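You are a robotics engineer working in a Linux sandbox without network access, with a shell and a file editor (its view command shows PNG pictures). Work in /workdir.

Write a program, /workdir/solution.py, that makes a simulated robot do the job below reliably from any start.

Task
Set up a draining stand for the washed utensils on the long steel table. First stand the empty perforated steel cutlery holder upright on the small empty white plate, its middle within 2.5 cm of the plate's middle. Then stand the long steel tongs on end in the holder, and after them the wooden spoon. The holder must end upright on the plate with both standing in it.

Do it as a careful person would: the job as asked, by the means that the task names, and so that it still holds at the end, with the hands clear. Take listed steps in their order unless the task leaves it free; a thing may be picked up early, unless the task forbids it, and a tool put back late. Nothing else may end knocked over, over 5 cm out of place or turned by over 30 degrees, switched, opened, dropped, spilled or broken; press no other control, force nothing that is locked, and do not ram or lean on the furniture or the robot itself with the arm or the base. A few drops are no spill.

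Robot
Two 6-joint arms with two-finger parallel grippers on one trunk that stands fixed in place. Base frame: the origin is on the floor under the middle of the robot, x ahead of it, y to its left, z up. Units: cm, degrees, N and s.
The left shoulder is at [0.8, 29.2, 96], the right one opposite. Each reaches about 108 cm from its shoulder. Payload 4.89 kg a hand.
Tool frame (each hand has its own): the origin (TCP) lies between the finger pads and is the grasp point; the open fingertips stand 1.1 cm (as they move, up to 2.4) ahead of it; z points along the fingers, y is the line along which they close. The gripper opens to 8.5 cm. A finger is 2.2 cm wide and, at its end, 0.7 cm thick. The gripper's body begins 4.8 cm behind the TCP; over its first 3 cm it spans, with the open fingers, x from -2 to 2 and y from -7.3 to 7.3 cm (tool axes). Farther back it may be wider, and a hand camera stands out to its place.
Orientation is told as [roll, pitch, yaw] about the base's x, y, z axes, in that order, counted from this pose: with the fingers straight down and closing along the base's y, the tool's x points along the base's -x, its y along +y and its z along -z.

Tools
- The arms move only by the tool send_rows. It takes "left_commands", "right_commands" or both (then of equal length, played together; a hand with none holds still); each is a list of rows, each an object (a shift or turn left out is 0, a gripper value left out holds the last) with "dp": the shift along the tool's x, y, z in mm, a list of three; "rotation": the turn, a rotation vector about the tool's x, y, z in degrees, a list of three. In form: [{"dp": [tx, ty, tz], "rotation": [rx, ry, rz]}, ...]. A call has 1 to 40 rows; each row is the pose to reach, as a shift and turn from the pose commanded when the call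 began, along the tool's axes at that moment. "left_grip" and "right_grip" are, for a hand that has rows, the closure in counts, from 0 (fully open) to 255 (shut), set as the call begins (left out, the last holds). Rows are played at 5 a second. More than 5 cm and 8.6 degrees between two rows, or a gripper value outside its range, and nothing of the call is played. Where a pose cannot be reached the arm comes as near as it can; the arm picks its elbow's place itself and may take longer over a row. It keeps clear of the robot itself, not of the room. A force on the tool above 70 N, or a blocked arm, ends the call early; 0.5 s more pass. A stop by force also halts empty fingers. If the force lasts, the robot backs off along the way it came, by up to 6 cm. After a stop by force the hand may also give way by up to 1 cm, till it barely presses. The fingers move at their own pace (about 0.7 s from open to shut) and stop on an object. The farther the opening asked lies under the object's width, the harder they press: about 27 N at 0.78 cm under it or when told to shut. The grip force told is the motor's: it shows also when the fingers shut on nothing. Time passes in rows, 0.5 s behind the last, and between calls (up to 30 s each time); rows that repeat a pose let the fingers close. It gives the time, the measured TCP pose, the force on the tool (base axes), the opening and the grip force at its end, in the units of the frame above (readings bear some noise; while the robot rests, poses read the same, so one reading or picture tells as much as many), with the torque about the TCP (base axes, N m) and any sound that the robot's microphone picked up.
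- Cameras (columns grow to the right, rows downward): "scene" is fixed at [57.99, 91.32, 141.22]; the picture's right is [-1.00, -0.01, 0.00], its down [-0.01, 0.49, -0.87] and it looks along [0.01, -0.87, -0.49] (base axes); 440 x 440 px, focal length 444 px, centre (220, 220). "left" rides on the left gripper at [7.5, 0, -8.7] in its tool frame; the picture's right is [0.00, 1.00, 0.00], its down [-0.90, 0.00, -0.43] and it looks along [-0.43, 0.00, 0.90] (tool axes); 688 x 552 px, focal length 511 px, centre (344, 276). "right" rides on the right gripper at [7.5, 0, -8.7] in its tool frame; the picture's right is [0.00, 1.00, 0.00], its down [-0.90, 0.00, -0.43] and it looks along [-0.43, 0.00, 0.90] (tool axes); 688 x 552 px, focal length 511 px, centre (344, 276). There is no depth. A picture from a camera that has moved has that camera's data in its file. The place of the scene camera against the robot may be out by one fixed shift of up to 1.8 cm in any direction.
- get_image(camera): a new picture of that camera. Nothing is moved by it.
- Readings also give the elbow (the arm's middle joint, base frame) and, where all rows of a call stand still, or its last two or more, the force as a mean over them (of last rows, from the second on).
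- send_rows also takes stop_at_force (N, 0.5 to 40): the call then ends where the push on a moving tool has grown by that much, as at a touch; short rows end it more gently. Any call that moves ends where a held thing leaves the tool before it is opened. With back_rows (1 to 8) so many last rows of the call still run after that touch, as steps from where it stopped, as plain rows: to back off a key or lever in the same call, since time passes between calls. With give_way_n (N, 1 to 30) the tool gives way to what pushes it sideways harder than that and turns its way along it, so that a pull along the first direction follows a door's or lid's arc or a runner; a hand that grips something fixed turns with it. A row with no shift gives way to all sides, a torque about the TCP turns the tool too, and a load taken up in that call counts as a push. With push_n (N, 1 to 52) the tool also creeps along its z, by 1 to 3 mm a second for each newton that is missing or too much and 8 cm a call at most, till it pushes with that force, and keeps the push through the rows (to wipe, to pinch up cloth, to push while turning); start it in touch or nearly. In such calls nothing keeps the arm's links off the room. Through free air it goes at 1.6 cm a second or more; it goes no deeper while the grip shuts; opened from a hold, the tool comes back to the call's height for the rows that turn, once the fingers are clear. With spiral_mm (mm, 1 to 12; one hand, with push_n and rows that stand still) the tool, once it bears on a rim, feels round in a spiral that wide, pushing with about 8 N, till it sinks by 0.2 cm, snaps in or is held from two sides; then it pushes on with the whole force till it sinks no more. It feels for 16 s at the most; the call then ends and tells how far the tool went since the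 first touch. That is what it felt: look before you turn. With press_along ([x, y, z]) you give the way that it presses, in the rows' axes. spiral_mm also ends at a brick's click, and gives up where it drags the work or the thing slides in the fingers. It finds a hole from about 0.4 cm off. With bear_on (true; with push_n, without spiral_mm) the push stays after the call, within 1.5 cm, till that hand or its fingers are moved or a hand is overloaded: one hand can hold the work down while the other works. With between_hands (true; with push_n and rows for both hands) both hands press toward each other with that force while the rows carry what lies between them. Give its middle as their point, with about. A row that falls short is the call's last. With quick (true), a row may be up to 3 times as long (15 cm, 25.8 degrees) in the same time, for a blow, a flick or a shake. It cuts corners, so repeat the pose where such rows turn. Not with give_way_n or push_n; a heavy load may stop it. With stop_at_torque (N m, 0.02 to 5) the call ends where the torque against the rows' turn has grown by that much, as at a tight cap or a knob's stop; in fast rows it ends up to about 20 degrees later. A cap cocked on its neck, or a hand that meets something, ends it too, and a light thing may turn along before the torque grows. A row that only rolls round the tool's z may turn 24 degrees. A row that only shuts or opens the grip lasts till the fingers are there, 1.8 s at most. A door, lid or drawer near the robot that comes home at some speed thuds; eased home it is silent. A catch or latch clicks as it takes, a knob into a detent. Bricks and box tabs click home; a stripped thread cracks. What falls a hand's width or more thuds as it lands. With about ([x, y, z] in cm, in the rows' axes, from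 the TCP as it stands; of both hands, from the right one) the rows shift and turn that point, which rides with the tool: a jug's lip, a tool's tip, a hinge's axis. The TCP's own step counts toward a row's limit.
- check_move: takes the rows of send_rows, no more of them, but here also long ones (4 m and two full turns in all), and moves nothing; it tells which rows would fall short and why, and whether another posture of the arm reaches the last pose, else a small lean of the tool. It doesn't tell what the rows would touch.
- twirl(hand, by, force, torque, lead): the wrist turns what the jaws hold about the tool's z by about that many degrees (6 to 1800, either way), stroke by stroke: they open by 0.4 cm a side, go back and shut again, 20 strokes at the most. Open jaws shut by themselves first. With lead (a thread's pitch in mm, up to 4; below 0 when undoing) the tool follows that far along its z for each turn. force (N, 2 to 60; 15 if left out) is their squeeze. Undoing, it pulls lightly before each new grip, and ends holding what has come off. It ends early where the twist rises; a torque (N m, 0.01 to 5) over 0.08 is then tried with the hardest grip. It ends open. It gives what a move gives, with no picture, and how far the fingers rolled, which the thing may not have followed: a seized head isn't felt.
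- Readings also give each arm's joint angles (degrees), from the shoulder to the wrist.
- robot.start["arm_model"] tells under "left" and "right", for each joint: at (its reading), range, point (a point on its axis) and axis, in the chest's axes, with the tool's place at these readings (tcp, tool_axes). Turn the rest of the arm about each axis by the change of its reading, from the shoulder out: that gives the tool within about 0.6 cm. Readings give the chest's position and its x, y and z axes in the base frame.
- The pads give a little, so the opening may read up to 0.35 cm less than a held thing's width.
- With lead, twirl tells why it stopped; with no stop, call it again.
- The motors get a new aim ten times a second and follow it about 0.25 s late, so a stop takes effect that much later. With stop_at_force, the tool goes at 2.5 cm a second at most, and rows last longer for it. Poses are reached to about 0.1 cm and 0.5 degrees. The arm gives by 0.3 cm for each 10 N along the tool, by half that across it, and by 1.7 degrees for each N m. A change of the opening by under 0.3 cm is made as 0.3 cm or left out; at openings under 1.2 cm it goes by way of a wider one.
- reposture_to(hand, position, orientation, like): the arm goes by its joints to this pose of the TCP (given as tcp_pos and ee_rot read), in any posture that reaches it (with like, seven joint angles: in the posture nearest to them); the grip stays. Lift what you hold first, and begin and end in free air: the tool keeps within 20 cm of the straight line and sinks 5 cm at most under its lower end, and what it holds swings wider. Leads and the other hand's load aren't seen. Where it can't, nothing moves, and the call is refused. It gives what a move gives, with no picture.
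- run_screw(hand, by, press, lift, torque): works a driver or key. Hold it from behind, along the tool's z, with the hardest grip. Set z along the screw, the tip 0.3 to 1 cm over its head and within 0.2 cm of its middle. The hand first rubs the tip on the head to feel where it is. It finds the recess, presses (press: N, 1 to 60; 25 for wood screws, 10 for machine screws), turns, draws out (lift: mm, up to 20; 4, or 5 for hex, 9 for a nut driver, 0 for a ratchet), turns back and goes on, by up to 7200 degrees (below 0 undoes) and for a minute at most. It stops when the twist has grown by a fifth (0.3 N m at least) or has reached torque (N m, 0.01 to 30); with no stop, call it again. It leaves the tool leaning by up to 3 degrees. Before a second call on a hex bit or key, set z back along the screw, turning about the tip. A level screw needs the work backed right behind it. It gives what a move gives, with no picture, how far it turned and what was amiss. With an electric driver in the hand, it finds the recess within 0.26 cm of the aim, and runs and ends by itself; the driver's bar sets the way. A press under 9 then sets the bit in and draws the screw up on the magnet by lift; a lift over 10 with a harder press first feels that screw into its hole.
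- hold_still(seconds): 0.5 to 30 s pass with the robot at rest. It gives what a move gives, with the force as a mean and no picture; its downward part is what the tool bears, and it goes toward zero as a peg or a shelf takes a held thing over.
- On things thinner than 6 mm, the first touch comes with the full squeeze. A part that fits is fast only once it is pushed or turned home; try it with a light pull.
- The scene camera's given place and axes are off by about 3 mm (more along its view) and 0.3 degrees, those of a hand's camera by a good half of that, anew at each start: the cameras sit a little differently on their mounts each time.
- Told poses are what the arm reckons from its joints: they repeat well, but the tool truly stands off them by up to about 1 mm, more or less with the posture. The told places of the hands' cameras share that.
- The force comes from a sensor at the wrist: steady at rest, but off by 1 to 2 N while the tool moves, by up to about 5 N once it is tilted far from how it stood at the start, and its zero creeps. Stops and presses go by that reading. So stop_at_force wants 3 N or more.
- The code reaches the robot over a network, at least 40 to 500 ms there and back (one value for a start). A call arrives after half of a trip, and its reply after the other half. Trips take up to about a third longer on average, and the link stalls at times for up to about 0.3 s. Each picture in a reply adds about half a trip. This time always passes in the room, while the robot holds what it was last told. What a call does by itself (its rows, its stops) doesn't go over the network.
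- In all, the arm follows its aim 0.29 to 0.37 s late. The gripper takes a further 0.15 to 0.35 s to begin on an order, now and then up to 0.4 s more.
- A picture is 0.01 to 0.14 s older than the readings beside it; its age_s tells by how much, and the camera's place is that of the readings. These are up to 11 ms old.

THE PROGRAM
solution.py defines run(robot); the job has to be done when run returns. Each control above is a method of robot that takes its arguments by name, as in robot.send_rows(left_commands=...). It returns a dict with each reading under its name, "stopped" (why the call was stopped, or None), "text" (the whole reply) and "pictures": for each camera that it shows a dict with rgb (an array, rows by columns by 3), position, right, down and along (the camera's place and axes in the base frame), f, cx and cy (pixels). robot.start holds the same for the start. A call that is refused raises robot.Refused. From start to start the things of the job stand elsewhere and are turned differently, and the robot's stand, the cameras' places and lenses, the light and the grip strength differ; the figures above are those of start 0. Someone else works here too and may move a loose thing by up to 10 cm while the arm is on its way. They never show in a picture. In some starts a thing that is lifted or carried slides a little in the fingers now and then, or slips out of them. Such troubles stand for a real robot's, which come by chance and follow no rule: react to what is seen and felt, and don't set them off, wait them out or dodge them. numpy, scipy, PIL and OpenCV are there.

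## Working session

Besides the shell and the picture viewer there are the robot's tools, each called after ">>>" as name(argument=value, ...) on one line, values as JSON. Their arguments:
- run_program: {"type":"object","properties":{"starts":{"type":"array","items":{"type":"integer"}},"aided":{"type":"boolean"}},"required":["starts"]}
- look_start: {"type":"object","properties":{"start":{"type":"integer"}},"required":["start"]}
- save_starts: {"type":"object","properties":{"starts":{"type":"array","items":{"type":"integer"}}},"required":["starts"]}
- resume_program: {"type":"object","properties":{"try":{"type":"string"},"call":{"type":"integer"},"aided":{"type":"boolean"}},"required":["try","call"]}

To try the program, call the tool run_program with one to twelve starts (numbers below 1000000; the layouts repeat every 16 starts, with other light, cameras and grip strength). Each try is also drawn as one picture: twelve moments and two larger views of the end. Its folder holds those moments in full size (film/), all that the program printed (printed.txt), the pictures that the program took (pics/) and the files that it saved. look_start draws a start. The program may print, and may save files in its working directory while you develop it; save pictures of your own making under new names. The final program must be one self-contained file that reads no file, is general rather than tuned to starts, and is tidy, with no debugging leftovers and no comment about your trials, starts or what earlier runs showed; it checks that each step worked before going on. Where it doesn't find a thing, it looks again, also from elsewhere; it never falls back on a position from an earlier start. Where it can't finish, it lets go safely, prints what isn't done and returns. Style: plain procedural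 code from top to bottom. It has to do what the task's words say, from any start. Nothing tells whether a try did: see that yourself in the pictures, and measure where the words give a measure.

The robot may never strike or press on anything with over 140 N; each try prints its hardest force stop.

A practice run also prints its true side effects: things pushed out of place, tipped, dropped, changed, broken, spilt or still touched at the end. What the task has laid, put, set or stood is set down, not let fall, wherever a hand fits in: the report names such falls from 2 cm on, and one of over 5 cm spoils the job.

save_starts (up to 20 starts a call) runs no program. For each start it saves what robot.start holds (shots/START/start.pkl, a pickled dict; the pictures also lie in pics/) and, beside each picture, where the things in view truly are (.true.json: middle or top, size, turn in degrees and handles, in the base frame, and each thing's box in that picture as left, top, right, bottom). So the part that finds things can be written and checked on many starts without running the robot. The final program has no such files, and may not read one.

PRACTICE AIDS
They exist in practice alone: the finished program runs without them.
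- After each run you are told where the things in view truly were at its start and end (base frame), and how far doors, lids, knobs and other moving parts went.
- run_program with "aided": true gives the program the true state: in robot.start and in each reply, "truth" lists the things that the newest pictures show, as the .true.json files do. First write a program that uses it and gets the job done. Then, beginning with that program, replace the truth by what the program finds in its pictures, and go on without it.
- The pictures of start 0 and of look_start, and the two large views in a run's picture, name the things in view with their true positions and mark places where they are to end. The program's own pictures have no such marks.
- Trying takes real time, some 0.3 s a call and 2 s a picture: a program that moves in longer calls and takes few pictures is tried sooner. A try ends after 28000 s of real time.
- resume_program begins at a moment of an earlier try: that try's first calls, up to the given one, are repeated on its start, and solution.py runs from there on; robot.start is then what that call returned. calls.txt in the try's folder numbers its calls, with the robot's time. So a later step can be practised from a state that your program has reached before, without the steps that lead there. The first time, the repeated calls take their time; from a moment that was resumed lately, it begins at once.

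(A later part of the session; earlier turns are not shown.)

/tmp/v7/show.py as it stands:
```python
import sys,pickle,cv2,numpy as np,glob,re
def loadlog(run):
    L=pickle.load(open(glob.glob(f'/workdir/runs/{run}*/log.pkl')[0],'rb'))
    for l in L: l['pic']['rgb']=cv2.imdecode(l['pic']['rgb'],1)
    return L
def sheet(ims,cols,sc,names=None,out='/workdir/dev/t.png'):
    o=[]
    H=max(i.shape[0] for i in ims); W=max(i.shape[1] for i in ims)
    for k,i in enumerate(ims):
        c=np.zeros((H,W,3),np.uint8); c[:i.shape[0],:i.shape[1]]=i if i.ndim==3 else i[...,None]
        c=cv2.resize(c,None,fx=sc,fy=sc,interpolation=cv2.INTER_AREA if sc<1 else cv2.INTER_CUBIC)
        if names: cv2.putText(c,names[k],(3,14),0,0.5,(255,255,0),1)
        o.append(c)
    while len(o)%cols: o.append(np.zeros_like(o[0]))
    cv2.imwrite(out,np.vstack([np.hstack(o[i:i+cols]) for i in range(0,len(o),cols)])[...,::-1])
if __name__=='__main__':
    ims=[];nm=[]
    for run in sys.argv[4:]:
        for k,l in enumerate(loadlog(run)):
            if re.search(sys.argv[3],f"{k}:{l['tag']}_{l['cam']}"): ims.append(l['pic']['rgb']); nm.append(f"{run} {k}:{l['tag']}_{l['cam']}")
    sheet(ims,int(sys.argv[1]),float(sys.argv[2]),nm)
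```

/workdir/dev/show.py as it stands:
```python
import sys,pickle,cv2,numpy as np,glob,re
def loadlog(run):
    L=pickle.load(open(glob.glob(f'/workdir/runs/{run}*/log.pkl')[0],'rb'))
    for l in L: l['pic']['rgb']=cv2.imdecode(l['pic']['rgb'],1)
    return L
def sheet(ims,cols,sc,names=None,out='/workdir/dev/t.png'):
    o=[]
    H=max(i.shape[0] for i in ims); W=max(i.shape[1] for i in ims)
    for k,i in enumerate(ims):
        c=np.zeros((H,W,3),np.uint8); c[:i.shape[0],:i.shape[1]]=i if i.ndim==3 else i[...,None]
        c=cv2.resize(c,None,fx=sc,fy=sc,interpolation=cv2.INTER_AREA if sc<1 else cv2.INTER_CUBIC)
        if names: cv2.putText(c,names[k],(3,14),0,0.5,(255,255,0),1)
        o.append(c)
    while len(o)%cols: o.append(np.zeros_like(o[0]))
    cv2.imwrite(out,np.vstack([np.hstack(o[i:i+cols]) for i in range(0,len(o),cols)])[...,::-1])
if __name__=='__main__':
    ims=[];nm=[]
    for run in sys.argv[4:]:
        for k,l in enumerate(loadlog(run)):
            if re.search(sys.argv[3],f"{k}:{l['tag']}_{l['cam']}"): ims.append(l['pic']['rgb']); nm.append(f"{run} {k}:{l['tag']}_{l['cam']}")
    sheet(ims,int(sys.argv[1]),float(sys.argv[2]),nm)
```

```bash
cd /workdir && sed -n 420,1015p solution.py | head -330
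```

```text
    half_hidden = name == "plate" and "holder" in world and apart(T, world["holder"]) < 12
    return T if len(shares) and shares.mean() > SEEN * (0.7 if half_hidden else 1) else None


def whole(pictures, name, T):
    """Whether each quarter of a utensil's outline matches, so that it isn't some other long edge."""
    edges = SHAPES[name]["edges"]
    quarter = 2 * (edges[:, 0] > 16) + (edges[:, 1] + edges[:, 3] > 0)
    match, visible = np.sum([agreement(picture, name, T[None], 1.2, 0) for picture in pictures], 0)[:, 0]
    return min(np.bincount(quarter, match) / (np.bincount(quarter, visible) + 3)) > 0.9 * SEEN


def holder_at_plate(pictures):
    """The holder's pose if it stands in the plate's middle or askew on its rim, else None."""
    guess = search(pictures, "holder", TABLE + PLATE_WELL)[0]
    T, shares = fit(pictures, "holder", [guess, world.get("holder", guess)], [1, 1, 0.7, 7, 7, 0], tries=1500)
    if apart(T, world["plate"]) < CENTRED:
        return refit(pictures, "holder", lying("holder", *T[:2, 3], 0, TABLE + PLATE_WELL))
    return T if apart(T, world["plate"]) < 17 and len(shares) and shares.mean() > SEEN else None


def find(pictures, name):
    """The pose of a thing that rests on the table, or of the holder on the plate; None if it isn't seen."""
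    T = holder_at_plate(pictures) if name == "holder" and "plate" in world else None
    if T is None:
        T = refit(pictures, name, search(pictures, name))
    return T if T is None or name not in UTENSILS or whole(pictures, name, T) else None


def update(pictures, name):
    """Note where the pictures show the thing; False if they don't."""
    T = find(pictures, name)
    if T is not None:
        world[name] = T
    return T is not None


def locate(robot, hand, name):
    """Look for a thing where it was last seen, then all along the table; True if it is found."""
    x = world["edge"] + 13
    last = middle(name, world[name])[1] if name in world else 30 * SIDE[hand]
    places = [(hand, last, 26), (hand, last, 42)]
    places += [(arm, y * SIDE[arm], 30) for arm in (hand, OTHER[hand]) for y in (5, 30, 55)]
    for count, (arm, y, slant) in enumerate(places):
        if count in (2, 5):
            park(robot, OTHER[arm])
        pictures = [look(robot, arm, viewpoint([x, y + aside, TABLE + 4], 0, slant + aside, 50)) for aside in (5, -5)]
        found = update(pictures, name)
        if found:
            break
    if arm != hand:
        park(robot, arm)
    return found


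def relief(pictures):
    """Points on the sharp detail of the first picture, by stereo against the others."""
    first = pictures[0]
    fine = [cv2.GaussianBlur(p["grey"], (0, 0), 0.9) - cv2.GaussianBlur(p["grey"], (0, 0), 2.5) for p in pictures]
    v, u = np.indices(fine[0].shape)
    rays = first["along"] + ((u - first["cx"])[..., None] * first["right"]
                             + (v - first["cy"])[..., None] * first["down"]) / first["f"]
    corners = ([0, 0, -1, -1], [0, -1, 0, -1])
    frame = np.float32([u[corners], v[corners]]).T
    least, depth = np.full(u.shape, np.inf), np.zeros(u.shape)
    for distance in 1 / np.linspace(1 / 25, 1 / 170, 130):
        costs = []
        for picture, detail in zip(pictures[1:], fine[1:]):
            there = np.float32(project(picture, first["position"] + distance * rays[corners])[:2]).T
            warped = cv2.warpPerspective(detail, cv2.getPerspectiveTransform(there, frame), u.shape[::-1])
            costs.append(cv2.GaussianBlur((warped - fine[0]) ** 2, (0, 0), 2.5)
                         / cv2.GaussianBlur(warped ** 2 + fine[0] ** 2 + 1e-5, (0, 0), 2.5))
        cost = (sum(costs) - 0.7 * np.max(costs, 0)) / (len(costs) - 0.7)
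        depth[cost < least] = distance
        least = np.minimum(cost, least)
    sure = (least < 0.2) & (abs(fine[0]) > 0.025) & (cv2.erode(first["free"], np.ones((9, 9))) > 0.5)
    points = first["position"] + rays[sure] * depth[sure, None]
    points = points[points[:, 2] > TABLE - 0.8]
    return points[cKDTree(points).query_ball_point(points, 0.8, return_length=True) >= 15]


def survey(robot, names):
    """Find the table's edge, the named things and the clutter around them; gives the names of those not found."""
    pictures, clouds = [], []
    for hand, y in (("right", -10), ("right", -45), ("left", 28)):
        V = viewpoint([world.get("edge", AHEAD) + 15, y, TABLE], 0, 28, 58)
        shots = [look(robot, hand, shifted(V, [dx, dy, 0]))
                 for dx, dy in ((0, 0), (3, -2), (1.5, 4), (-5, 2), (-2, -6))]
        clouds.append(relief(shots))
        pictures += shots[2:]
        flat = np.vstack(clouds)
        flat = flat[flat[:, 2] < TABLE + 0.4, 0]
        if len(flat) > 100:
            counts, bins = np.histogram(flat, np.arange(45, 85, 0.5))
            world["edge"] = bins[np.convolve(counts, [1, 2, 1], "same").argmax()] + 0.25
    if "edge" not in world:
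        return ["table"]
    missing = [name for name in names if not update(pictures, name) and not locate(robot, "left", name)]

    points = thinned(np.vstack(clouds), 0.5)
    world["clutter"] = np.zeros((0, 3))
    own = cKDTree(obstacles()).query(points)[0] < 1.6
    tops = points[~own & (points[:, 2] > TABLE + 1.2) & (points[:, 0] > world["edge"] - 15)]
    world["clutter"] = np.vstack([tops, tops - UP * 1.5])
    return missing


# ---------------------------------------------------------------- picking up

def reach_down(robot, hand, name, G, way_in, across, grazing=False):
    """Bring the open fingers to the thing, seeing on the way that it is still there; True if they are at it.

    Where the camera's view grazes the table, it overrates offsets and shows next to nothing at the end.
    """
    across = unit(across * [1, 1, 0])
    for distance in (15, 5, 0):
        if distance:
            arrived = move(robot, hand, [shifted(G, way_in * distance)], cm=3)
        elif name == "holder":
            arrived = not feel(robot, hand, [G], 0.4, 4)
        else:
            if not feel(robot, hand, [shifted(G, way_in)], 0.4, 5):
                feel(robot, hand, [shifted(G, UP * 0.4), shifted(G, -UP * 0.5)], 0.08, 4)
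            arrived = tool(hand)[2, 3] < G[2, 3] + 0.45
            move(robot, hand, [shifted(tool(hand), UP * 0.2)])
        if not arrived or (grazing and not distance):
            return arrived
        T = refit([look(robot, hand)], name, world[name])
        if T is None:
            return False
        offset = (middle(name, T) - middle(name, world[name])) * (0.4 if grazing else 1)
        if abs(offset @ across) > 0.8 or (distance == 15 and np.linalg.norm(offset) > 1.5):
            return False
        if distance:
            G, world[name] = [shifted(P, across * (offset @ across)) for P in (G, world[name])]
    return True


def back_out(robot, hand, way_in, distance):
    T = tool(hand)
    move(robot, hand, [shifted(T, way_in * 4)], cm=1.5)
    move(robot, hand, [shifted(T, way_in * distance)])


# ---------------------------------------------------------------- the holder

def rim_grip(hand, T, swing):
    """The tool pose that pinches the holder's wall on the arm's own side, the fingers tilted along the rim."""
    azimuth = outward(hand, T[:3, 3]) + swing
    ahead, left, up = axes(np.cross(level(azimuth + 90), T[:3, 2]), T[:3, 2]).T
    out = left * SIDE[hand]
    wall = unit(-up - 0.074 * out)
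    z = wall * np.cos(np.radians(25)) + ahead * np.sin(np.radians(25))
    return pose(T[:3, 3] + out * 5.42 + wall * 1.5 - z * 0.3, axes(z * (ahead @ z) - ahead, z))


def plate_view(hand, azimuth):
    return viewpoint(world["plate"][:3, 3] + [0, -5 * SIDE[hand], 5], -azimuth * SIDE[hand], 40, 48)


def on_plate():
    return lying("holder", *world["plate"][:2, 3], 0, TABLE + PLATE_WELL)


def plan_holder(robot):
    """The hand and the swing of a grip on the rim that is clear of all else and reaches the plate too, or None."""
    nearer = "left" if world["holder"][1, 3] >= world["plate"][1, 3] - 6 else "right"
    points = obstacles("holder")
    for hand, swing in itertools.product((nearer, OTHER[nearer]), (0, 20, -20, 40, -40, 60, -60)):
        G, end = rim_grip(hand, world["holder"], swing), rim_grip(hand, on_plate(), swing)
        way = [shifted(G, world["holder"][:3, 2] * 22), G]
        if hand_gap(way, 4.5, points) > 1 and reachable(robot, hand, way + [shifted(end, UP * 6)]):
            return hand, swing
    return None


def squared(T, G):
    """The holder's pose, spun so that its x axis runs along the wall where the tool pose G pinches it."""
    return pose(T[:3, 3], axes(np.cross(G[:3, 1], T[:3, 2]), T[:3, 2]))


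def hangs(robot, hand, tare):
    """Whether the hand bears the holder, so that it hasn't slid down onto the table or the plate."""
    return holds(hand, "holder") and load(robot, hand) > tare + 1.1


def carry_to(robot, hand, held, end):
    """Take the held holder toward a tool pose till it is there or touches something; False if that is out of reach.

    It goes along the table's front if clutter is in the way.
    """
    way = [shifted(tool(hand), UP * max(0, end[2, 3] - tool(hand)[2, 3])), end]
    if thing_gap([T @ held for T in way], "holder", cKDTree(world["clutter"])) < 1.5:
        way[1:1] = [shifted(T, [world["edge"] + 10 - T[0, 3], 0, 0]) for T in way]
    if not reachable(robot, hand, way):
        return False
    feel(robot, hand, way, 1, 3)
    world["holder"] = tool(hand) @ held
    return True


def carry_holder(robot, hand, swing):
    """Pinch the holder's rim, carry it low over the plate, watched by the other hand, and set it down there.

    If the plate isn't seen there or is out of reach, the holder is set down where it stood.
    """
    tare = load(robot, hand)
    grip(robot, hand, 0)
    if not holds(hand, "holder"):
        return
    held = np.linalg.inv(tool(hand)) @ squared(world["holder"], tool(hand))
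    lifted = shifted(tool(hand), UP * 3.5)
    move(robot, hand, [lifted], cm=0.8)
    for attempt in range(7):
        T, goal = tool(hand), on_plate()
        over = shifted(squared(goal, rim_grip(hand, goal, swing)), UP * 3) @ np.linalg.inv(held)
        there = apart(T @ held, goal) < 0.6 and np.linalg.norm(rotvec(T[:3, :3].T @ over[:3, :3])) < 3
        if (attempt and there) or not hangs(robot, hand, tare):
            break
        in_reach = carry_to(robot, hand, held, over)
        if not hangs(robot, hand, tare):
            break
        pictures = [look(robot, OTHER[hand], plate_view(OTHER[hand], azimuth)) for azimuth in (35, 65)]
        if not update(pictures, "plate") or not in_reach:
            carry_to(robot, hand, held, lifted)
            break
        T, shares = fit(pictures + [look(robot, hand)], "holder", world["holder"], [0.8, 0.1, 0.5, 1, 4, 3],
                        np.linalg.inv(held)[:3, 3], 800)
        if len(shares) and shares.mean() > SEEN:
            held = np.linalg.inv(tool(hand)) @ squared(T, tool(hand))
    if holds(hand, "holder"):
        feel(robot, hand, [shifted(tool(hand), -UP * 6)], 0.12, 4)


def stand_holder(robot, inside):
    """One try at standing the holder on the plate; gives the utensils that stand in it afterwards."""
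    plan = plan_holder(robot)
    if plan is None:
        survey(robot, ["plate", "holder"])
        return inside
    hand, swing = plan
    G, way_in = rim_grip(hand, world["holder"], swing), world["holder"][:3, 2]
    move(robot, OTHER[hand], [plate_view(OTHER[hand], 65)], width=OPEN)
    move(robot, hand, [shifted(G, way_in * 22)], width=4.5)
    if not reach_down(robot, hand, "holder", G, way_in, G[:3, 1]):
        back_out(robot, hand, way_in, CARRY - tool(hand)[2, 3])
        locate(robot, hand, "holder")
        return inside
    carry_holder(robot, hand, swing)
    world["holder"] = lying("holder", *world["holder"][:2, 3], 0, TABLE + PLATE_WELL)
    grip(robot, hand, 3.5)
    back_out(robot, hand, UP, CARRY - tool(hand)[2, 3])
    return inspect(robot, inside)


# ---------------------------------------------------------------- the utensils

def rod_grip(name, T, arm, s, roll, width):
    """The tool pose that pinches a lying utensil s cm from its foot, the pinched point and the direction there.

    The tongs are taken by one arm. The hand leans to the utensil's top, so that it points down once that stands.
    """
    splay = arm * TONGS_SPREAD if name == "tongs" else 0
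    along = level(heading(T[:3, 0]) + splay)
    point = T[:3, 3] + along * s + T[:3, 1] * 0.05 * splay
    z = -along * np.sin(np.radians(20)) - UP * np.cos(np.radians(20))
    R = turn(along, roll) @ axes(z * (along @ z) - along, z)
    lowest = 1.1 * abs(R[2, 0]) + (width / 2 + 0.7) * abs(R[2, 1])
    G = pose(point - R[:, 2] * (2.4 + (TABLE + lowest - point[2]) / -R[2, 2]), R)
    return G, point, along


def beyond(name, points):
    """The points without those that the lying utensil all but touches."""
    return points[cKDTree(placed(world[name], SHAPES[name]["body"])).query(points)[0] > 1.2]


def lifting_places(name):
    """Level poses just over the table, the best first, with nothing over the utensil and the edge well away."""
    T, points = world[name], obstacles(name)
    overhead = cKDTree(points[points[:, 2] > TABLE + 2.5, :2])
    dx, dy, yaw = np.mgrid[-12:6.1:0.5, -10:12.1:1, -20:21:2].reshape(3, -1)
    spin = Rotation.from_rotvec(yaw[:, None] * UP, degrees=True).as_matrix()
    places = pose(middle(name, T) + np.stack([dx, dy, 0 * dx + 2.5], -1), spin) @ shifted(T, -middle(name, T))
    body = SHAPES[name]["body"][::2]
    spots = placed(places, body)[..., :2]
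    gaps = np.minimum(overhead.query(spots, distance_upper_bound=4)[0], 4)
    foot_in, top_in = [spots[:, end, 0].min(1) - world["edge"] for end in (body[:, 0] < 2, body[:, 0] > 24)]
    cost = 0.15 * np.hypot(dx, dy) + 0.02 * abs(yaw) - 5 * np.minimum(gaps.min(1), 1.7) - 2 * gaps.mean(1)
    cost += 2 * np.maximum(0, 1.5 - foot_in) + 2 * np.maximum(0, 4 - top_in)
    cost += 1.5 * np.maximum(0, world["edge"] + 8 - middle(name, places)[:, 0])
    order = [k for k in np.argsort(cost) if gaps[k].min() > 1 and top_in[k] > 0]
    return [places[order[k]] for k in np.unique(np.geomspace(1, 3000, 30).astype(int)) - 1 if k < len(order)]


def way_out(robot, hand, name, G, held, places, points, margin):
    """Hand poses that draw a pinched utensil out from under things and lift it, if possible level; or None."""
    tree = cKDTree(beyond(name, obstacles(name)))
    for hold, place in itertools.product((held, np.linalg.inv(G) @ world[name]), places):
        L = place @ np.linalg.inv(hold)
        way = [shifted(G, UP * 1.2), L, shifted(L, UP * (CARRY - L[2, 3]))]
        if (thing_gap([P @ held for P in way], name, tree) > margin / 2 and hand_gap(way, 1, points) > margin
                and reachable(robot, hand, [backed(G, 30), G] + way)):
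            return way
    return None


def plan_pick(robot, hand, name, margin):
    """A grip on the lying utensil and a way out for it that keep the hand so far from all else, or None."""
    T, places = world[name], lifting_places(name)
    points = with_space_below(around(obstacles(name), middle(name, T), 38))
    best, width, arms = (18.5, 2.4, (1, -1)) if name == "tongs" else (19.5, 3.6, (0,))
    options = []
    for arm, s, roll in itertools.product(arms, (0, 1.5, -1.5, 3), (0, 5, -5, 10, -10, 15, -15)):
        G, point, along = rod_grip(name, T, arm, best + s, roll, width)
        gap = hand_gap([backed(G, 30), G], width, points)
        if gap > margin:
            cost = 0.5 * abs(s) + 0.15 * abs(roll) + 0.1 * point[0] - 1.5 * min(gap, 2.5)
            held = np.linalg.inv(shifted(G, UP * 0.15)) @ turned(T, point, along, roll)
            options.append((cost, len(options), G, held))
    for _, _, G, held in sorted(options)[:12]:
        way = reachable(robot, hand, [backed(G, 30), G]) and way_out(robot, hand, name, G, held, places, points, margin)
        if way:
            return G, width, held, way
    return None


def plan_drag(robot, hand, name):
    """Where the fingers hook behind the utensil's near side and where they draw it to, or None.
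```

```bash
cd /workdir && sed -n 750,1015p solution.py
```

```text
    It is hooked near its middle so that neither end lags, and drawn to the table's edge with its wide end
    a little farther in so that it can't tip off.
    """
    T, points, centre = world[name], obstacles(name), middle(name, world[name])
    side = np.sign(T[0, 1])
    splay = -TONGS_SPREAD * side if name == "tongs" else 0
    along = level(heading(T[:3, 0]) + splay)
    back = np.cross(UP, along) * side
    pull = world["edge"] + 3.5 - centre[0]
    place = shifted(turned(T, centre, UP, -78 * side - heading(T[:3, 0])), [pull, 0, 0])
    if pull > -1 or back[0] < 0.7 or thing_gap([T, place], name, cKDTree(beyond(name, points))) < 0.3:
        return None
    options = []
    for s, slant, slack in itertools.product((17, 18, 19, 20, 21), (35, 43, 47, 50, 53, 57), (1.0, 0.7)):
        point = T[:3, 3] + along * s - back * (0.35 if splay else -0.7)
        R = axes(-back - UP * np.tan(np.radians(slant)), -UP)
        corner = point + back * (slack + 1.4 * np.tan(np.radians(slant))) - UP * 0.75
        G = pose(corner - R @ [1.1, 0, fingertip(HOOK)], R)
        end = place @ np.linalg.inv(T) @ shifted(G, -back * slack)
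        gap = hand_gap([backed(G, 25), G, end, backed(end, 25)], HOOK, points)
        camera = placed(G, np.array([[9.9, 0, -7.8], [6.0, 0, -7.8]]))
        if gap > 0.5 and np.all((camera[:, 2] > TABLE + 0.7) | (camera[:, 0] < world["edge"] - 1.2)):
            options.append((2 * max(s, 18) + 0.03 * slant - 3 * min(gap, 2.2) - 6 * slack, len(options), G, end))
    return next(((G, end) for _, _, G, end in sorted(options) if reachable(robot, hand, [backed(G, 25), G, end])), None)


def drag(robot, hand, name, G, end):
    """Draw a lying utensil briskly out from under things with the tips of the open fingers."""
    move(robot, hand, [backed(G, 25)], width=HOOK)
    if reach_down(robot, hand, name, G, -G[:3, 2], G[:3, 0], grazing=True):
        T = tool(hand)
        play(robot, hand, between([T, shifted(end, UP * (T[2, 3] + 0.4 - end[2, 3]))], 2, 6))
        move(robot, hand, [shifted(tool(hand), -tool(hand)[:3, 0] * 0.5)])
    back_out(robot, hand, -tool(hand)[:3, 2], 25)


def lay_back(robot, hand, way):
    """Take the held utensil back along the way it was lifted, lay it on the table and let go."""
    move(robot, hand, [way[2]], cm=3, degrees=6)
    if not feel(robot, hand, [way[1]], 0.5, 5) and move(robot, hand, [way[0]], cm=1, degrees=4):
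        feel(robot, hand, [shifted(way[0], -UP * 2)], 0.12, 4)
    grip(robot, hand, now[hand + "_gripper_width"] + 1.5)
    back_out(robot, hand, -tool(hand)[:3, 2], 25)


def pick_utensil(robot, hand, name):
    """Pinch the lying utensil and lift it clear; gives its pose in the hand and the way it went, or None."""
    plan = plan_pick(robot, hand, name, 1.4)
    if plan is None:
        hook = plan_drag(robot, hand, name)
        if hook:
            drag(robot, hand, name, *hook)
            return None
    plan = plan or plan_pick(robot, hand, name, 0.9) or plan_pick(robot, hand, name, 0.4)
    if plan is None:
        park(robot, OTHER[hand])
        survey(robot, [name])
        return None
    G, opening, held, way = plan
    move(robot, hand, [backed(G, 30)], width=opening)
    if reach_down(robot, hand, name, G, -G[:3, 2], G[:3, 1]):
        grip(robot, hand, SHAPES[name]["shut"])
        if now[hand + "_finger_force"] < 12:
            grip(robot, hand, 0)
    if not holds(hand, name):
        grip(robot, hand, opening)
        back_out(robot, hand, -G[:3, 2], 30)
        return None
    move(robot, hand, way[:2], cm=2.4, degrees=6)
    if holds(hand, name):
        move(robot, hand, way[2:], cm=2)
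    if holds(hand, name):
        return held, way
    rest = [P for P in way[1:] if P[2, 3] > tool(hand)[2, 3] - 0.5]
    move(robot, hand, rest or way[2:], cm=2.5)
    return None


def upright(held, foot, mouth, azimuth):
    """The utensil's pose from its foot through a point of the holder's mouth, held from the given azimuth."""
    side = np.linalg.inv(held)[2, 2] * level(azimuth)
    return pose(foot, axes(mouth - foot, side))


def stand_options(hand, name):
    """Ways to put a utensil in: cost, then foot, entry and resting point at the rim, then the hand's azimuth."""
    rim = world["holder"][:3, 3]
    floor, radial = rim - UP * HOLDER_DEPTH, outward(hand, rim)
    for swing in (0, 12, -12, 24, -24, 36, -36):
        azimuth = radial + swing
        if name == "tongs":
            d = level(azimuth)
            yield 0.03 * abs(swing - 12 * SIDE[hand]), floor + 1.9 * d, rim + 1.0 * d, rim + 3.6 * d, azimuth
            continue
        for lean, aside in itertools.product(range(0, 360, 15), (0, 1.2, -1.2, 2.2, -2.2)):
            d, off = level(lean), level(lean + 90) * aside
            back, front = np.sqrt(2.9 ** 2 - aside ** 2), np.sqrt(3.9 ** 2 - aside ** 2)
            yield (0.02 * abs(swing) + 0.5 * abs(aside), floor + off - back * d, rim + off + (front - 2.5) * d,
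                   rim + off + front * d, azimuth)


def stand_way(held, option):
    """Hand poses from over the holder's mouth down to where the utensil leans on the rim."""
    _, foot, entry, rest, azimuth = option
    going_in, resting = upright(held, foot, entry, azimuth), upright(held, foot, rest, azimuth)
    way = [shifted(going_in, (entry - foot) * share) for share in (1.3, 0.3)] + [shifted(resting, UP * 1.5), resting]
    return [T @ np.linalg.inv(held) for T in way]


def plan_stand(robot, hand, name, held, tried):
    """The way in that keeps the hand and the utensil best clear of the rim, the other utensil and the clutter."""
    near = around(obstacles(name, "holder", "plate"), world["holder"][:3, 3], 40)
    tree = cKDTree(near)
    points = np.vstack([near, placed(world["holder"], SHAPES["holder"]["body"])])
    ranked = []
    for option in stand_options(hand, name):
        way = stand_way(held, option)
        if way[-1][2, 2] < -0.15 and all(np.linalg.norm(option[1] - foot) > 1.5 for foot in tried):
            gap = thing_gap([T @ held for T in way], name, tree)
            ranked.append((option[0] - 4 * min(gap, 1.5), len(ranked), gap, option, way))
    checked = []
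    for cost, index, gap, option, way in sorted(ranked)[:40]:
        room = hand_gap(way + [backed(way[-1], 8)], SHAPES[name]["pinch"][1] + 0.8, points)
        if gap > 0.15 and room > 0.3:
            checked.append((cost - 3 * min(room, 1.5), index, option, way))
    return next((option for _, _, option, way in sorted(checked) if reachable(robot, hand, way)), None)


def side_view(hand):
    """Where the free hand watches from, square to the hand that works."""
    rim = world["holder"][:3, 3]
    return viewpoint(rim + UP * 17, outward(OTHER[hand], rim) - 90 * SIDE[hand], 70, 57)


def in_hand(picture, hand, name, held):
    """The utensil's pose in the fingers as the picture shows it, or as before if it isn't made out."""
    pinch = np.array([0, 0, 1.6])
    guesses = [tool(hand) @ turned(held @ pose([slide, 0, 0]), pinch, [0, 1, 0], swing)
               for swing in np.arange(-40, 41, 1.5) for slide in (-2, 0, 2)]
    pivot = placed(np.linalg.inv(held), pinch[None])[0]
    T, shares = fit([picture], name, guesses, [1.5, 0.05, 0.3, 2, 1.5, 0.5], pivot, 1500, world["holder"][2, 3])
    return np.linalg.inv(tool(hand)) @ T if len(shares) and shares.mean() > SEEN else held


def put_in(robot, hand, name, held):
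    """Stand the held utensil in the holder and let go; False if it is still in the hand."""
    tried = []
    for _ in range(4):
        option = plan_stand(robot, hand, name, held, tried)
        if option is None:
            return False
        move(robot, hand, [shifted(stand_way(held, option)[0], UP * 2)], cm=2.5, degrees=5)
        if not holds(hand, name):
            return True
        picture = look(robot, OTHER[hand])
        holder = refit([picture], "holder", world["holder"])
        if holder is None:
            return False
        moved = apart(holder, world["holder"]) > 0.8
        world["holder"] = holder if moved else world["holder"]
        before, held = held, in_hand(picture, hand, name, held)
        if moved or np.linalg.norm(held[:3, 3] - before[:3, 3]) > 2.5:
            continue

        way = stand_way(held, option)
        move(robot, hand, way[:1], cm=1, degrees=3)
        if not feel(robot, hand, way[1:3], 0.45, 4):
            feel(robot, hand, [shifted(way[3], -UP * 2)], 0.08, 3)
        if holds(hand, name) and (tool(hand) @ held)[2, 3] > option[1][2] + 1.9:
            tried.append(option[1])
            move(robot, hand, [P for P in way[1::-1] if P[2, 3] > tool(hand)[2, 3]] or way[:1], cm=1.5, degrees=3)
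            continue

        world[name] = tool(hand) @ held
        grip(robot, hand, SHAPES[name]["pinch"][1] + 0.8)
        T = tool(hand)
        move(robot, hand, [backed(T, 5)], cm=0.5)
        move(robot, hand, [backed(T, 12), shifted(backed(T, 18), UP * 12)])
        return True
    return False


def leaning_guesses(name, count=12000):
    """Poses in which a utensil may stand in the holder, most with the foot at the wall or leaning on the rim."""
    rim = world["holder"][:3, 3]
    at_foot, at_mouth, facing = level(chance.uniform(0, 360, (3, count)))
    foot = rim - UP * HOLDER_DEPTH + at_foot * 3.8 * np.minimum(np.sqrt(chance.uniform(0, 1.5, (count, 1))), 1)
    reach = chance.normal(SHAPES[name]["leans_at"], 0.25, (count, 1))
    reach *= np.minimum(chance.uniform(0.2, 5, (count, 1)), 1)
    return pose(foot, axes(rim + at_mouth * reach - foot, facing))


def fit_standing(pictures, name, guesses):
    """The mean share of the utensil's outline that matches over the holder's rim, and its pose there."""
    rim = world["holder"][:3, 3]
    T, _ = fit(pictures, name, guesses, [0.8, 0.4, 0.4, 15, 2.5, 2.5], tries=1500, above=rim[2])
    T, shares = fit(pictures, name, T, [3, 0.1, 0.1, 60 if name == "spoon" else 5, 0.3, 0.3], tries=1500, above=rim[2])
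    foot = T[:3, 3] - rim + UP * HOLDER_DEPTH
    standing = np.linalg.norm(foot[:2]) < RIM and abs(foot[2]) < 5 and T[2, 0] > 0.75
    return shares.mean() if standing and sum(shares > SEEN) >= 2 else 0, T


def stands_in_holder(pictures, name):
    """Whether the pictures show the utensil standing on the holder's floor; notes its pose if so."""
    batches = [world[name]] + [leaning_guesses(name) for _ in range(3)]
    share, T = max((fit_standing(pictures, name, guesses) for guesses in batches), key=lambda found: found[0])
    if share < SEEN * (1 + 1.3 / len(pictures)):
        return False
    world[name] = T
    return True


def inspect(robot, names):
    """Look at the stand with both hands, again from elsewhere if need be; gives those utensils that stand in it."""
    found, pictures = [], []
    for azimuth, slant in ((55, 55), (30, 65), (75, 45)):
        target = world["plate"][:3, 3] + UP * 17
        pictures += [look(robot, hand, viewpoint(target, -azimuth * SIDE[hand], slant, 50)) for hand in SIDE]
        unseen = [name for name in ("plate", "holder") if not update(pictures[-2:], name)]
        found += [name for name in names if name not in found and stands_in_holder(pictures, name)]
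        if not unseen and len(found) == len(names):
            break
    for name in unseen:
        locate(robot, "left", name)
    return found


def stand_utensil(robot, name, inside):
    """One try at standing a utensil on end in the holder; gives the utensils that stand in it afterwards."""
    hand = "left" if middle(name, world[name])[1] > world["holder"][1, 3] else "right"
    move(robot, OTHER[hand], [side_view(OTHER[hand])], width=OPEN)
    if locate(robot, hand, name):
        picked = pick_utensil(robot, hand, name)
        if not picked:
            return inside
        held, way = picked
        if not put_in(robot, hand, name, held):
            lay_back(robot, hand, way)
            return inspect(robot, inside)
    return inspect(robot, inside + [name])


# ---------------------------------------------------------------- the job

def undone(inside):
    """The things that aren't in their places, in the order of the job; the holder is judged harder while empty."""
    off_plate = apart(world["holder"], world["plate"]) > (CENTRED if inside else CENTRED - 0.7)
    return ["holder"] * int(off_plate) + [name for name in UTENSILS if name not in inside]


def run(robot):
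    now.update(robot.start)
    missing = survey(robot, SHAPES)
    inside, tries = [], dict.fromkeys(SHAPES, 0)
    while not missing and undone(inside) and tries[undone(inside)[0]] < TRIES:
        name = undone(inside)[0]
        tries[name] += 1
        inside = stand_holder(robot, inside) if name == "holder" else stand_utensil(robot, name, inside)
    for hand in SIDE:
        park(robot, hand)
    if missing:
        print("Nothing is done. Not found:", ", ".join(missing))
    elif undone(inside):
        print("Not done. Not in place:", ", ".join(undone(inside)))
    else:
        print(f"Done. The holder is {apart(world['holder'], world['plate']):.1f} cm off the plate's middle.")
```

>>> run_program(starts=[88,89,90,91,92,93,94,95,96,97,98,99])

```text
start 88: the program ran to its end; ended at 395 s after 168 calls; force stops 0; side effects: none; picture: runs/060_start88/film.png
truly, at the start (base frame, cm): cutlery holder middle [81.3, 16.1, 91.8], turned 86.0 degrees; side plate middle [75.8, -13.3, 85.9], turned -12.0 degrees; long tongs middle [69.4, -42.7, 86.3], turned -77.0 degrees; wooden spoon middle [71.0, 30.8, 85.8], turned -90.0 degrees
truly, at the end (base frame, cm): cutlery holder middle [75.2, -13.3, 92.5], turned 65.0 degrees; side plate middle [75.8, -13.3, 85.9], turned -12.0 degrees; long tongs middle [79.2, -14.6, 101.8], turned 1.0 degrees; wooden spoon middle [76.4, -8.2, 101.4], turned 65.0 degrees; griddle turner middle [77.2, -44.5, 99.4], turned -74.0 degrees; serving spoon middle [83.3, -40.7, 100.0], turned 119.0 degrees
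truly, parts that move: tongs arm turns from 0 (shut) to 14 (open) degrees: -0 at the start, -0 to -0 on the way, -0 at the end
Done. The holder is 0.6 cm off the plate's middle.

start 89: the program ran to its end; ended at 272 s after 138 calls; force stops 0; side effects: none; picture: runs/060_start89/film.png
truly, at the start (base frame, cm): cutlery holder middle [64.4, 5.2, 91.8], turned -91.0 degrees; side plate middle [69.2, -16.4, 85.9], turned -49.0 degrees; long tongs middle [64.4, -47.7, 86.3], turned -77.0 degrees; wooden spoon middle [75.4, 32.4, 85.8], turned -102.0 degrees
truly, at the end (base frame, cm): cutlery holder middle [68.7, -16.1, 92.5], turned -103.0 degrees; side plate middle [69.2, -16.4, 85.9], turned -49.0 degrees; long tongs middle [72.6, -17.2, 101.8], turned -2.0 degrees; wooden spoon middle [68.0, -21.4, 101.2], turned -92.0 degrees; griddle turner middle [72.2, -49.5, 99.4], turned -74.0 degrees; tongs arm middle [72.3, -12.8, 104.3], turned to -0.0 degrees (shut 0.0, open 14.0); serving spoon middle [78.3, -45.7, 100.0], turned 119.0 degrees; serving spoon middle [80.0, -42.3, 99.3], turned 136.0 degrees; serving spoon middle [80.8, -48.4, 99.7], turned 92.0 degrees; serving spoon middle [83.7, -39.9, 100.4], turned 99.0 degrees
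truly, parts that move: tongs arm turns from 0 (shut) to 14 (open) degrees: -0 at the start, -0 to -0 on the way, -0 at the end
Done. The holder is 0.5 cm off the plate's middle.

start 90: the program ran to its end; ended at 264 s after 126 calls; force stops 0; side effects: none; picture: runs/060_start90/film.png
truly, at the start (base frame, cm): cutlery holder middle [82.0, 6.0, 91.8], turned -90.0 degrees; side plate middle [76.0, -13.1, 85.9], turned -111.0 degrees; long tongs middle [69.4, -47.7, 86.3], turned -77.0 degrees; wooden spoon middle [69.2, 28.3, 85.8], turned -98.0 degrees; griddle turner middle [77.2, -49.5, 99.4], turned -75.0 degrees; serving spoon middle [83.3, -45.7, 100.0], turned 119.0 degrees; serving spoon middle [85.0, -42.3, 99.3], turned 136.0 degrees
truly, at the end (base frame, cm): cutlery holder middle [76.3, -13.5, 92.5], turned -99.0 degrees; side plate middle [76.0, -13.1, 85.9], turned -111.0 degrees; long tongs middle [80.3, -15.2, 101.8], turned -3.0 degrees; wooden spoon middle [77.3, -8.4, 101.5], turned 64.0 degrees; griddle turner middle [77.2, -49.5, 99.4], turned -74.0 degrees
truly, parts that move: tongs arm turns from 0 (shut) to 14 (open) degrees: -0 at the start, -0 to -0 on the way, -0 at the end
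Done. The holder is 0.5 cm off the plate's middle.

start 91: the program ran to its end; ended at 304 s after 140 calls; force stops 0; side effects: none; picture: runs/060_start91/film.png
truly, at the start (base frame, cm): cutlery holder middle [76.8, 8.8, 91.8], turned 18.0 degrees; side plate middle [69.4, -11.9, 85.9], turned -119.0 degrees; long tongs middle [64.4, -42.7, 86.3], turned -77.0 degrees; wooden spoon middle [71.4, 39.9, 85.8], turned -115.0 degrees
truly, at the end (base frame, cm): cutlery holder middle [69.5, -11.8, 92.5], turned 9.0 degrees; side plate middle [69.4, -11.9, 85.9], turned -118.0 degrees; long tongs middle [73.4, -12.8, 101.9], turned 5.0 degrees; wooden spoon middle [67.9, -17.0, 101.2], turned -101.0 degrees; griddle turner middle [72.2, -44.5, 99.4], turned -74.0 degrees; serving spoon middle [78.4, -40.7, 100.0], turned 119.0 degrees; serving spoon middle [80.0, -37.2, 99.3], turned 136.0 degrees; serving spoon middle [80.8, -43.4, 99.7], turned 92.0 degrees; tongs arm middle [73.0, -8.4, 104.3], turned to -0.0 degrees (shut 0.0, open 14.0); serving spoon middle [83.7, -34.9, 100.4], turned 99.0 degrees
truly, parts that move: tongs arm turns from 0 (shut) to 14 (open) degrees: -0 at the start, -0 to -0 on the way, -0 at the end
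Done. The holder is 0.5 cm off the plate's middle.

start 92: the program ran to its end; ended at 437 s after 225 calls; force stops 0; side effects: none; picture: runs/060_start92/film.png
truly, at the start (base frame, cm): cutlery holder middle [82.7, 30.7, 91.8], turned -87.0 degrees; side plate middle [75.6, -1.2, 85.9], turned -165.0 degrees; long tongs middle [69.4, -42.7, 86.3], turned -77.0 degrees; wooden spoon middle [71.0, 30.8, 85.8], turned -90.0 degrees
truly, at the end (base frame, cm): cutlery holder middle [75.1, -1.2, 92.5], turned -112.0 degrees; side plate middle [75.6, -1.2, 85.9], turned -165.0 degrees; long tongs middle [79.1, -1.6, 101.9], turned 25.0 degrees; wooden spoon middle [74.1, -6.4, 101.5], turned -90.0 degrees; serving spoon middle [83.3, -40.7, 100.0], turned 119.0 degrees
truly, parts that move: tongs arm turns from 0 (shut) to 14 (open) degrees: -0 at the start, -0 to -0 on the way, -0 at the end
Done. The holder is 0.6 cm off the plate's middle.

start 93: the program ran to its end; ended at 289 s after 126 calls; force stops 0; side effects: none; picture: runs/060_start93/film.png
truly, at the start (base frame, cm): cutlery holder middle [87.6, 26.3, 91.8], turned 108.0 degrees; side plate middle [82.6, -3.5, 85.9], turned -71.0 degrees; long tongs middle [74.4, -42.7, 86.3], turned -77.0 degrees; wooden spoon middle [74.9, 37.0, 85.8], turned -93.0 degrees
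truly, at the end (base frame, cm): cutlery holder middle [82.6, -3.6, 92.5], turned 92.0 degrees; side plate middle [82.6, -3.5, 85.9], turned -71.0 degrees; long tongs middle [86.4, -4.5, 101.9], turned 15.0 degrees; wooden spoon middle [82.5, 1.9, 101.2], turned 84.0 degrees
truly, parts that move: tongs arm turns from 0 (shut) to 14 (open) degrees: -0 at the start, -0 to -0 on the way, -0 at the end
Done. The holder is 0.2 cm off the plate's middle.

start 94: the program ran to its end; ended at 477 s after 230 calls; force stops 0; side effects: none; picture: runs/060_start94/film.png
truly, at the start (base frame, cm): cutlery holder middle [82.5, 18.9, 91.8], turned 12.0 degrees; side plate middle [74.3, -14.7, 85.9], turned 9.0 degrees; long tongs middle [69.4, -42.7, 86.3], turned -77.0 degrees; wooden spoon middle [69.1, 19.4, 85.8], turned -95.0 degrees
truly, at the end (base frame, cm): cutlery holder middle [74.7, -15.2, 92.5], turned -2.0 degrees; side plate middle [74.3, -14.7, 85.9], turned 10.0 degrees; long tongs middle [78.6, -15.9, 101.9], turned 22.0 degrees; wooden spoon middle [72.1, -20.0, 101.4], turned -106.0 degrees; griddle turner middle [77.2, -44.5, 99.4], turned -74.0 degrees; serving spoon middle [83.4, -40.7, 100.0], turned 119.0 degrees
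truly, parts that move: tongs arm turns from 0 (shut) to 14 (open) degrees: -0 at the start, -0 to -0 on the way, -0 at the end
Done. The holder is 0.5 cm off the plate's middle.

start 95: the program ran to its end; ended at 312 s after 159 calls; force stops 0; side effects: none; picture: runs/060_start95/film.png
truly, at the start (base frame, cm): cutlery holder middle [82.0, 11.0, 91.8], turned -90.0 degrees; side plate middle [79.3, -7.8, 85.9], turned -91.0 degrees; long tongs middle [69.4, -42.7, 86.3], turned -77.0 degrees; wooden spoon middle [81.3, 36.9, 85.8], turned -103.0 degrees
truly, at the end (base frame, cm): cutlery holder middle [79.4, -7.8, 92.5], turned -99.0 degrees; side plate middle [79.3, -7.8, 85.9], turned -91.0 degrees; long tongs middle [83.1, -9.9, 101.7], turned -28.0 degrees; wooden spoon middle [79.3, -2.4, 101.5], turned 75.0 degrees; serving spoon middle [83.4, -40.7, 100.0], turned 119.0 degrees; griddle turner middle [76.3, -45.7, 95.8], turned -74.0 degrees
truly, parts that move: tongs arm turns from 0 (shut) to 14 (open) degrees: -0 at the start, -0 to -0 on the way, -0 at the end
Done. The holder is 0.3 cm off the plate's middle.

start 96: the program ran to its end; ended at 335 s after 139 calls; force stops 0; side effects: none; picture: runs/060_start96/film.png
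truly, at the start (base frame, cm): cutlery holder middle [82.0, 16.2, 91.8], turned 72.0 degrees; side plate middle [75.6, -5.1, 85.9], turned 14.0 degrees; long tongs middle [69.4, -42.7, 86.3], turned -77.0 degrees; wooden spoon middle [71.0, 30.8, 85.8], turned -90.0 degrees
truly, at the end (base frame, cm): cutlery holder middle [75.9, -5.0, 92.5], turned 52.0 degrees; side plate middle [75.6, -5.1, 85.9], turned 14.0 degrees; long tongs middle [79.8, -5.9, 101.8], turned 7.0 degrees; wooden spoon middle [75.9, 0.4, 101.2], turned 83.0 degrees; griddle turner middle [77.2, -44.5, 99.4], turned -74.0 degrees; serving spoon middle [83.3, -40.7, 100.0], turned 119.0 degrees
truly, parts that move: tongs arm turns from 0 (shut) to 14 (open) degrees: -0 at the start, -0 to -0 on the way, -0 at the end
Done. The holder is 0.4 cm off the plate's middle.

start 97: the program ran to its end; ended at 397 s after 226 calls; force stops 0; side effects: none; picture: runs/060_start97/film.png
truly, at the start (base frame, cm): cutlery holder middle [87.5, 19.7, 91.8], turned 87.0 degrees; side plate middle [81.6, -0.3, 85.9], turned 75.0 degrees; long tongs middle [74.4, -42.7, 86.3], turned -77.0 degrees; wooden spoon middle [76.0, 30.8, 85.8], turned -90.0 degrees
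truly, at the end (base frame, cm): cutlery holder middle [81.6, -0.3, 92.5], turned 77.0 degrees; side plate middle [81.6, -0.3, 85.9], turned 75.0 degrees; long tongs middle [85.6, -1.0, 101.8], turned 6.0 degrees; wooden spoon middle [81.9, 5.0, 101.4], turned 75.0 degrees
truly, parts that move: tongs arm turns from 0 (shut) to 14 (open) degrees: -0 at the start, -0 to -0 on the way, -0 at the end
Done. The holder is 0.2 cm off the plate's middle.

start 98: the program ran to its end; ended at 413 s after 190 calls; force stops 0; side effects: none; picture: runs/060_start98/film.png
truly, at the start (base frame, cm): cutlery holder middle [87.0, 11.0, 91.8], turned -90.0 degrees; side plate middle [80.5, -15.3, 85.9], turned -84.0 degrees; long tongs middle [74.4, -42.7, 86.3], turned -77.0 degrees; wooden spoon middle [81.6, 36.7, 85.8], turned -85.0 degrees
truly, at the end (base frame, cm): cutlery holder middle [80.9, -15.4, 92.5], turned -98.0 degrees; side plate middle [80.5, -15.3, 85.9], turned -84.0 degrees; long tongs middle [84.9, -17.1, 101.8], turned -2.0 degrees; wooden spoon middle [81.1, -10.1, 101.4], turned 78.0 degrees
truly, parts that move: tongs arm turns from 0 (shut) to 14 (open) degrees: -0 at the start, -0 to -0 on the way, -0 at the end
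Done. The holder is 1.4 cm off the plate's middle.

start 99: the program ran to its end; ended at 338 s after 160 calls; force stops 0; side effects: none; picture: runs/060_start99/film.png
truly, at the start (base frame, cm): cutlery holder middle [76.6, 12.7, 91.8], turned 75.0 degrees; side plate middle [74.0, -10.0, 85.9], turned -90.0 degrees; long tongs middle [64.4, -42.7, 86.3], turned -77.0 degrees; wooden spoon middle [64.0, 21.7, 85.8], turned 95.0 degrees
truly, at the end (base frame, cm): cutlery holder middle [73.4, -10.0, 92.5], turned 64.0 degrees; side plate middle [74.0, -10.0, 85.9], turned -90.0 degrees; long tongs middle [77.5, -11.4, 101.8], turned -3.0 degrees; wooden spoon middle [74.3, -4.8, 101.3], turned 77.0 degrees; serving spoon middle [78.3, -40.7, 100.0], turned 119.0 degrees; griddle turner middle [70.9, -45.1, 95.6], turned -73.0 degrees; serving spoon middle [80.0, -37.3, 99.3], turned 136.0 degrees; serving spoon middle [80.8, -43.4, 99.7], turned 91.0 degrees; serving spoon middle [83.7, -34.9, 100.4], turned 99.0 degrees
truly, parts that move: tongs arm turns from 0 (shut) to 14 (open) degrees: -0 at the start, -0 to -0 on the way, -0 at the end
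Done. The holder is 0.5 cm off the plate's middle.
```

```bash
cd /workdir && cat dev/ends.py && cat dev/pics.py && cat dev/sl.sh && ls runs/060_start95 runs/060_start95/film && for s in 88 89 90 91 92 93 94 95 96 97 98 99; do echo $s $(ls runs/060_start$s/pics/*.png | wc -l) $(grep -ci "left the tool\|slip\|thud" runs/060_start$s/calls.txt); done; head -5 runs/060_start95/calls.txt | cut -c1-200
```

```text
import sys,glob,cv2,numpy as np
from show import sheet
ims=[];nm=[]
for r in sys.argv[1:]:
    fs=sorted(glob.glob(f'/workdir/runs/{r}/pics/*.png'))[-2:]
    for f in fs:
        ims.append(cv2.imread(f)[...,::-1][:500,94:594].copy()); nm.append(r[4:]+' '+f.split('/')[-1][:-4])
sheet(ims,4,0.62,nm)
import sys,glob,cv2
from show import sheet
cols,sc,run=int(sys.argv[1]),float(sys.argv[2]),sys.argv[3]
fs=[f for k in sys.argv[4:] for f in sorted(glob.glob(f'/workdir/runs/{run}/pics/{k}*.png')+glob.glob(f'/workdir/runs/{run}/film/*_{k}.png'))]
sheet([cv2.imread(f)[...,::-1].copy() for f in fs],cols,sc,[f.split('/')[-1] for f in fs])
for f in runs/$1_start*; do echo == $f; grep -B1 -E "left the tool|TRUTH|plan_drag" $f/out.txt | grep -E "left the tool|TRUTH|plan_drag" | sed -e 's/long tong/T/; s/griddle t/G/; s/STOP stopped in//; s/(right hand).*//' | cut -c1-130; done
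runs/060_start95:
calls.txt
film
film.png
pics
printed.txt
solution.py

runs/060_start95/film:
00_0s.png
01_18s.png
02_42s.png
03_66s.png
04_85s.png
05_104s.png
06_136s.png
07_162s.png
08_193s.png
09_232s.png
10_279s.png
11_312s.png
88 54 0
89 46 0
90 42 0
91 46 0
92 75 0
93 42 0
94 62 0
95 50 0
96 46 0
97 52 0
98 54 0
99 51 0
1 2.3 s send_rows
2 2.4 s get_image
3 3.5 s send_rows
4 3.6 s get_image
5 5.0 s send_rows
```

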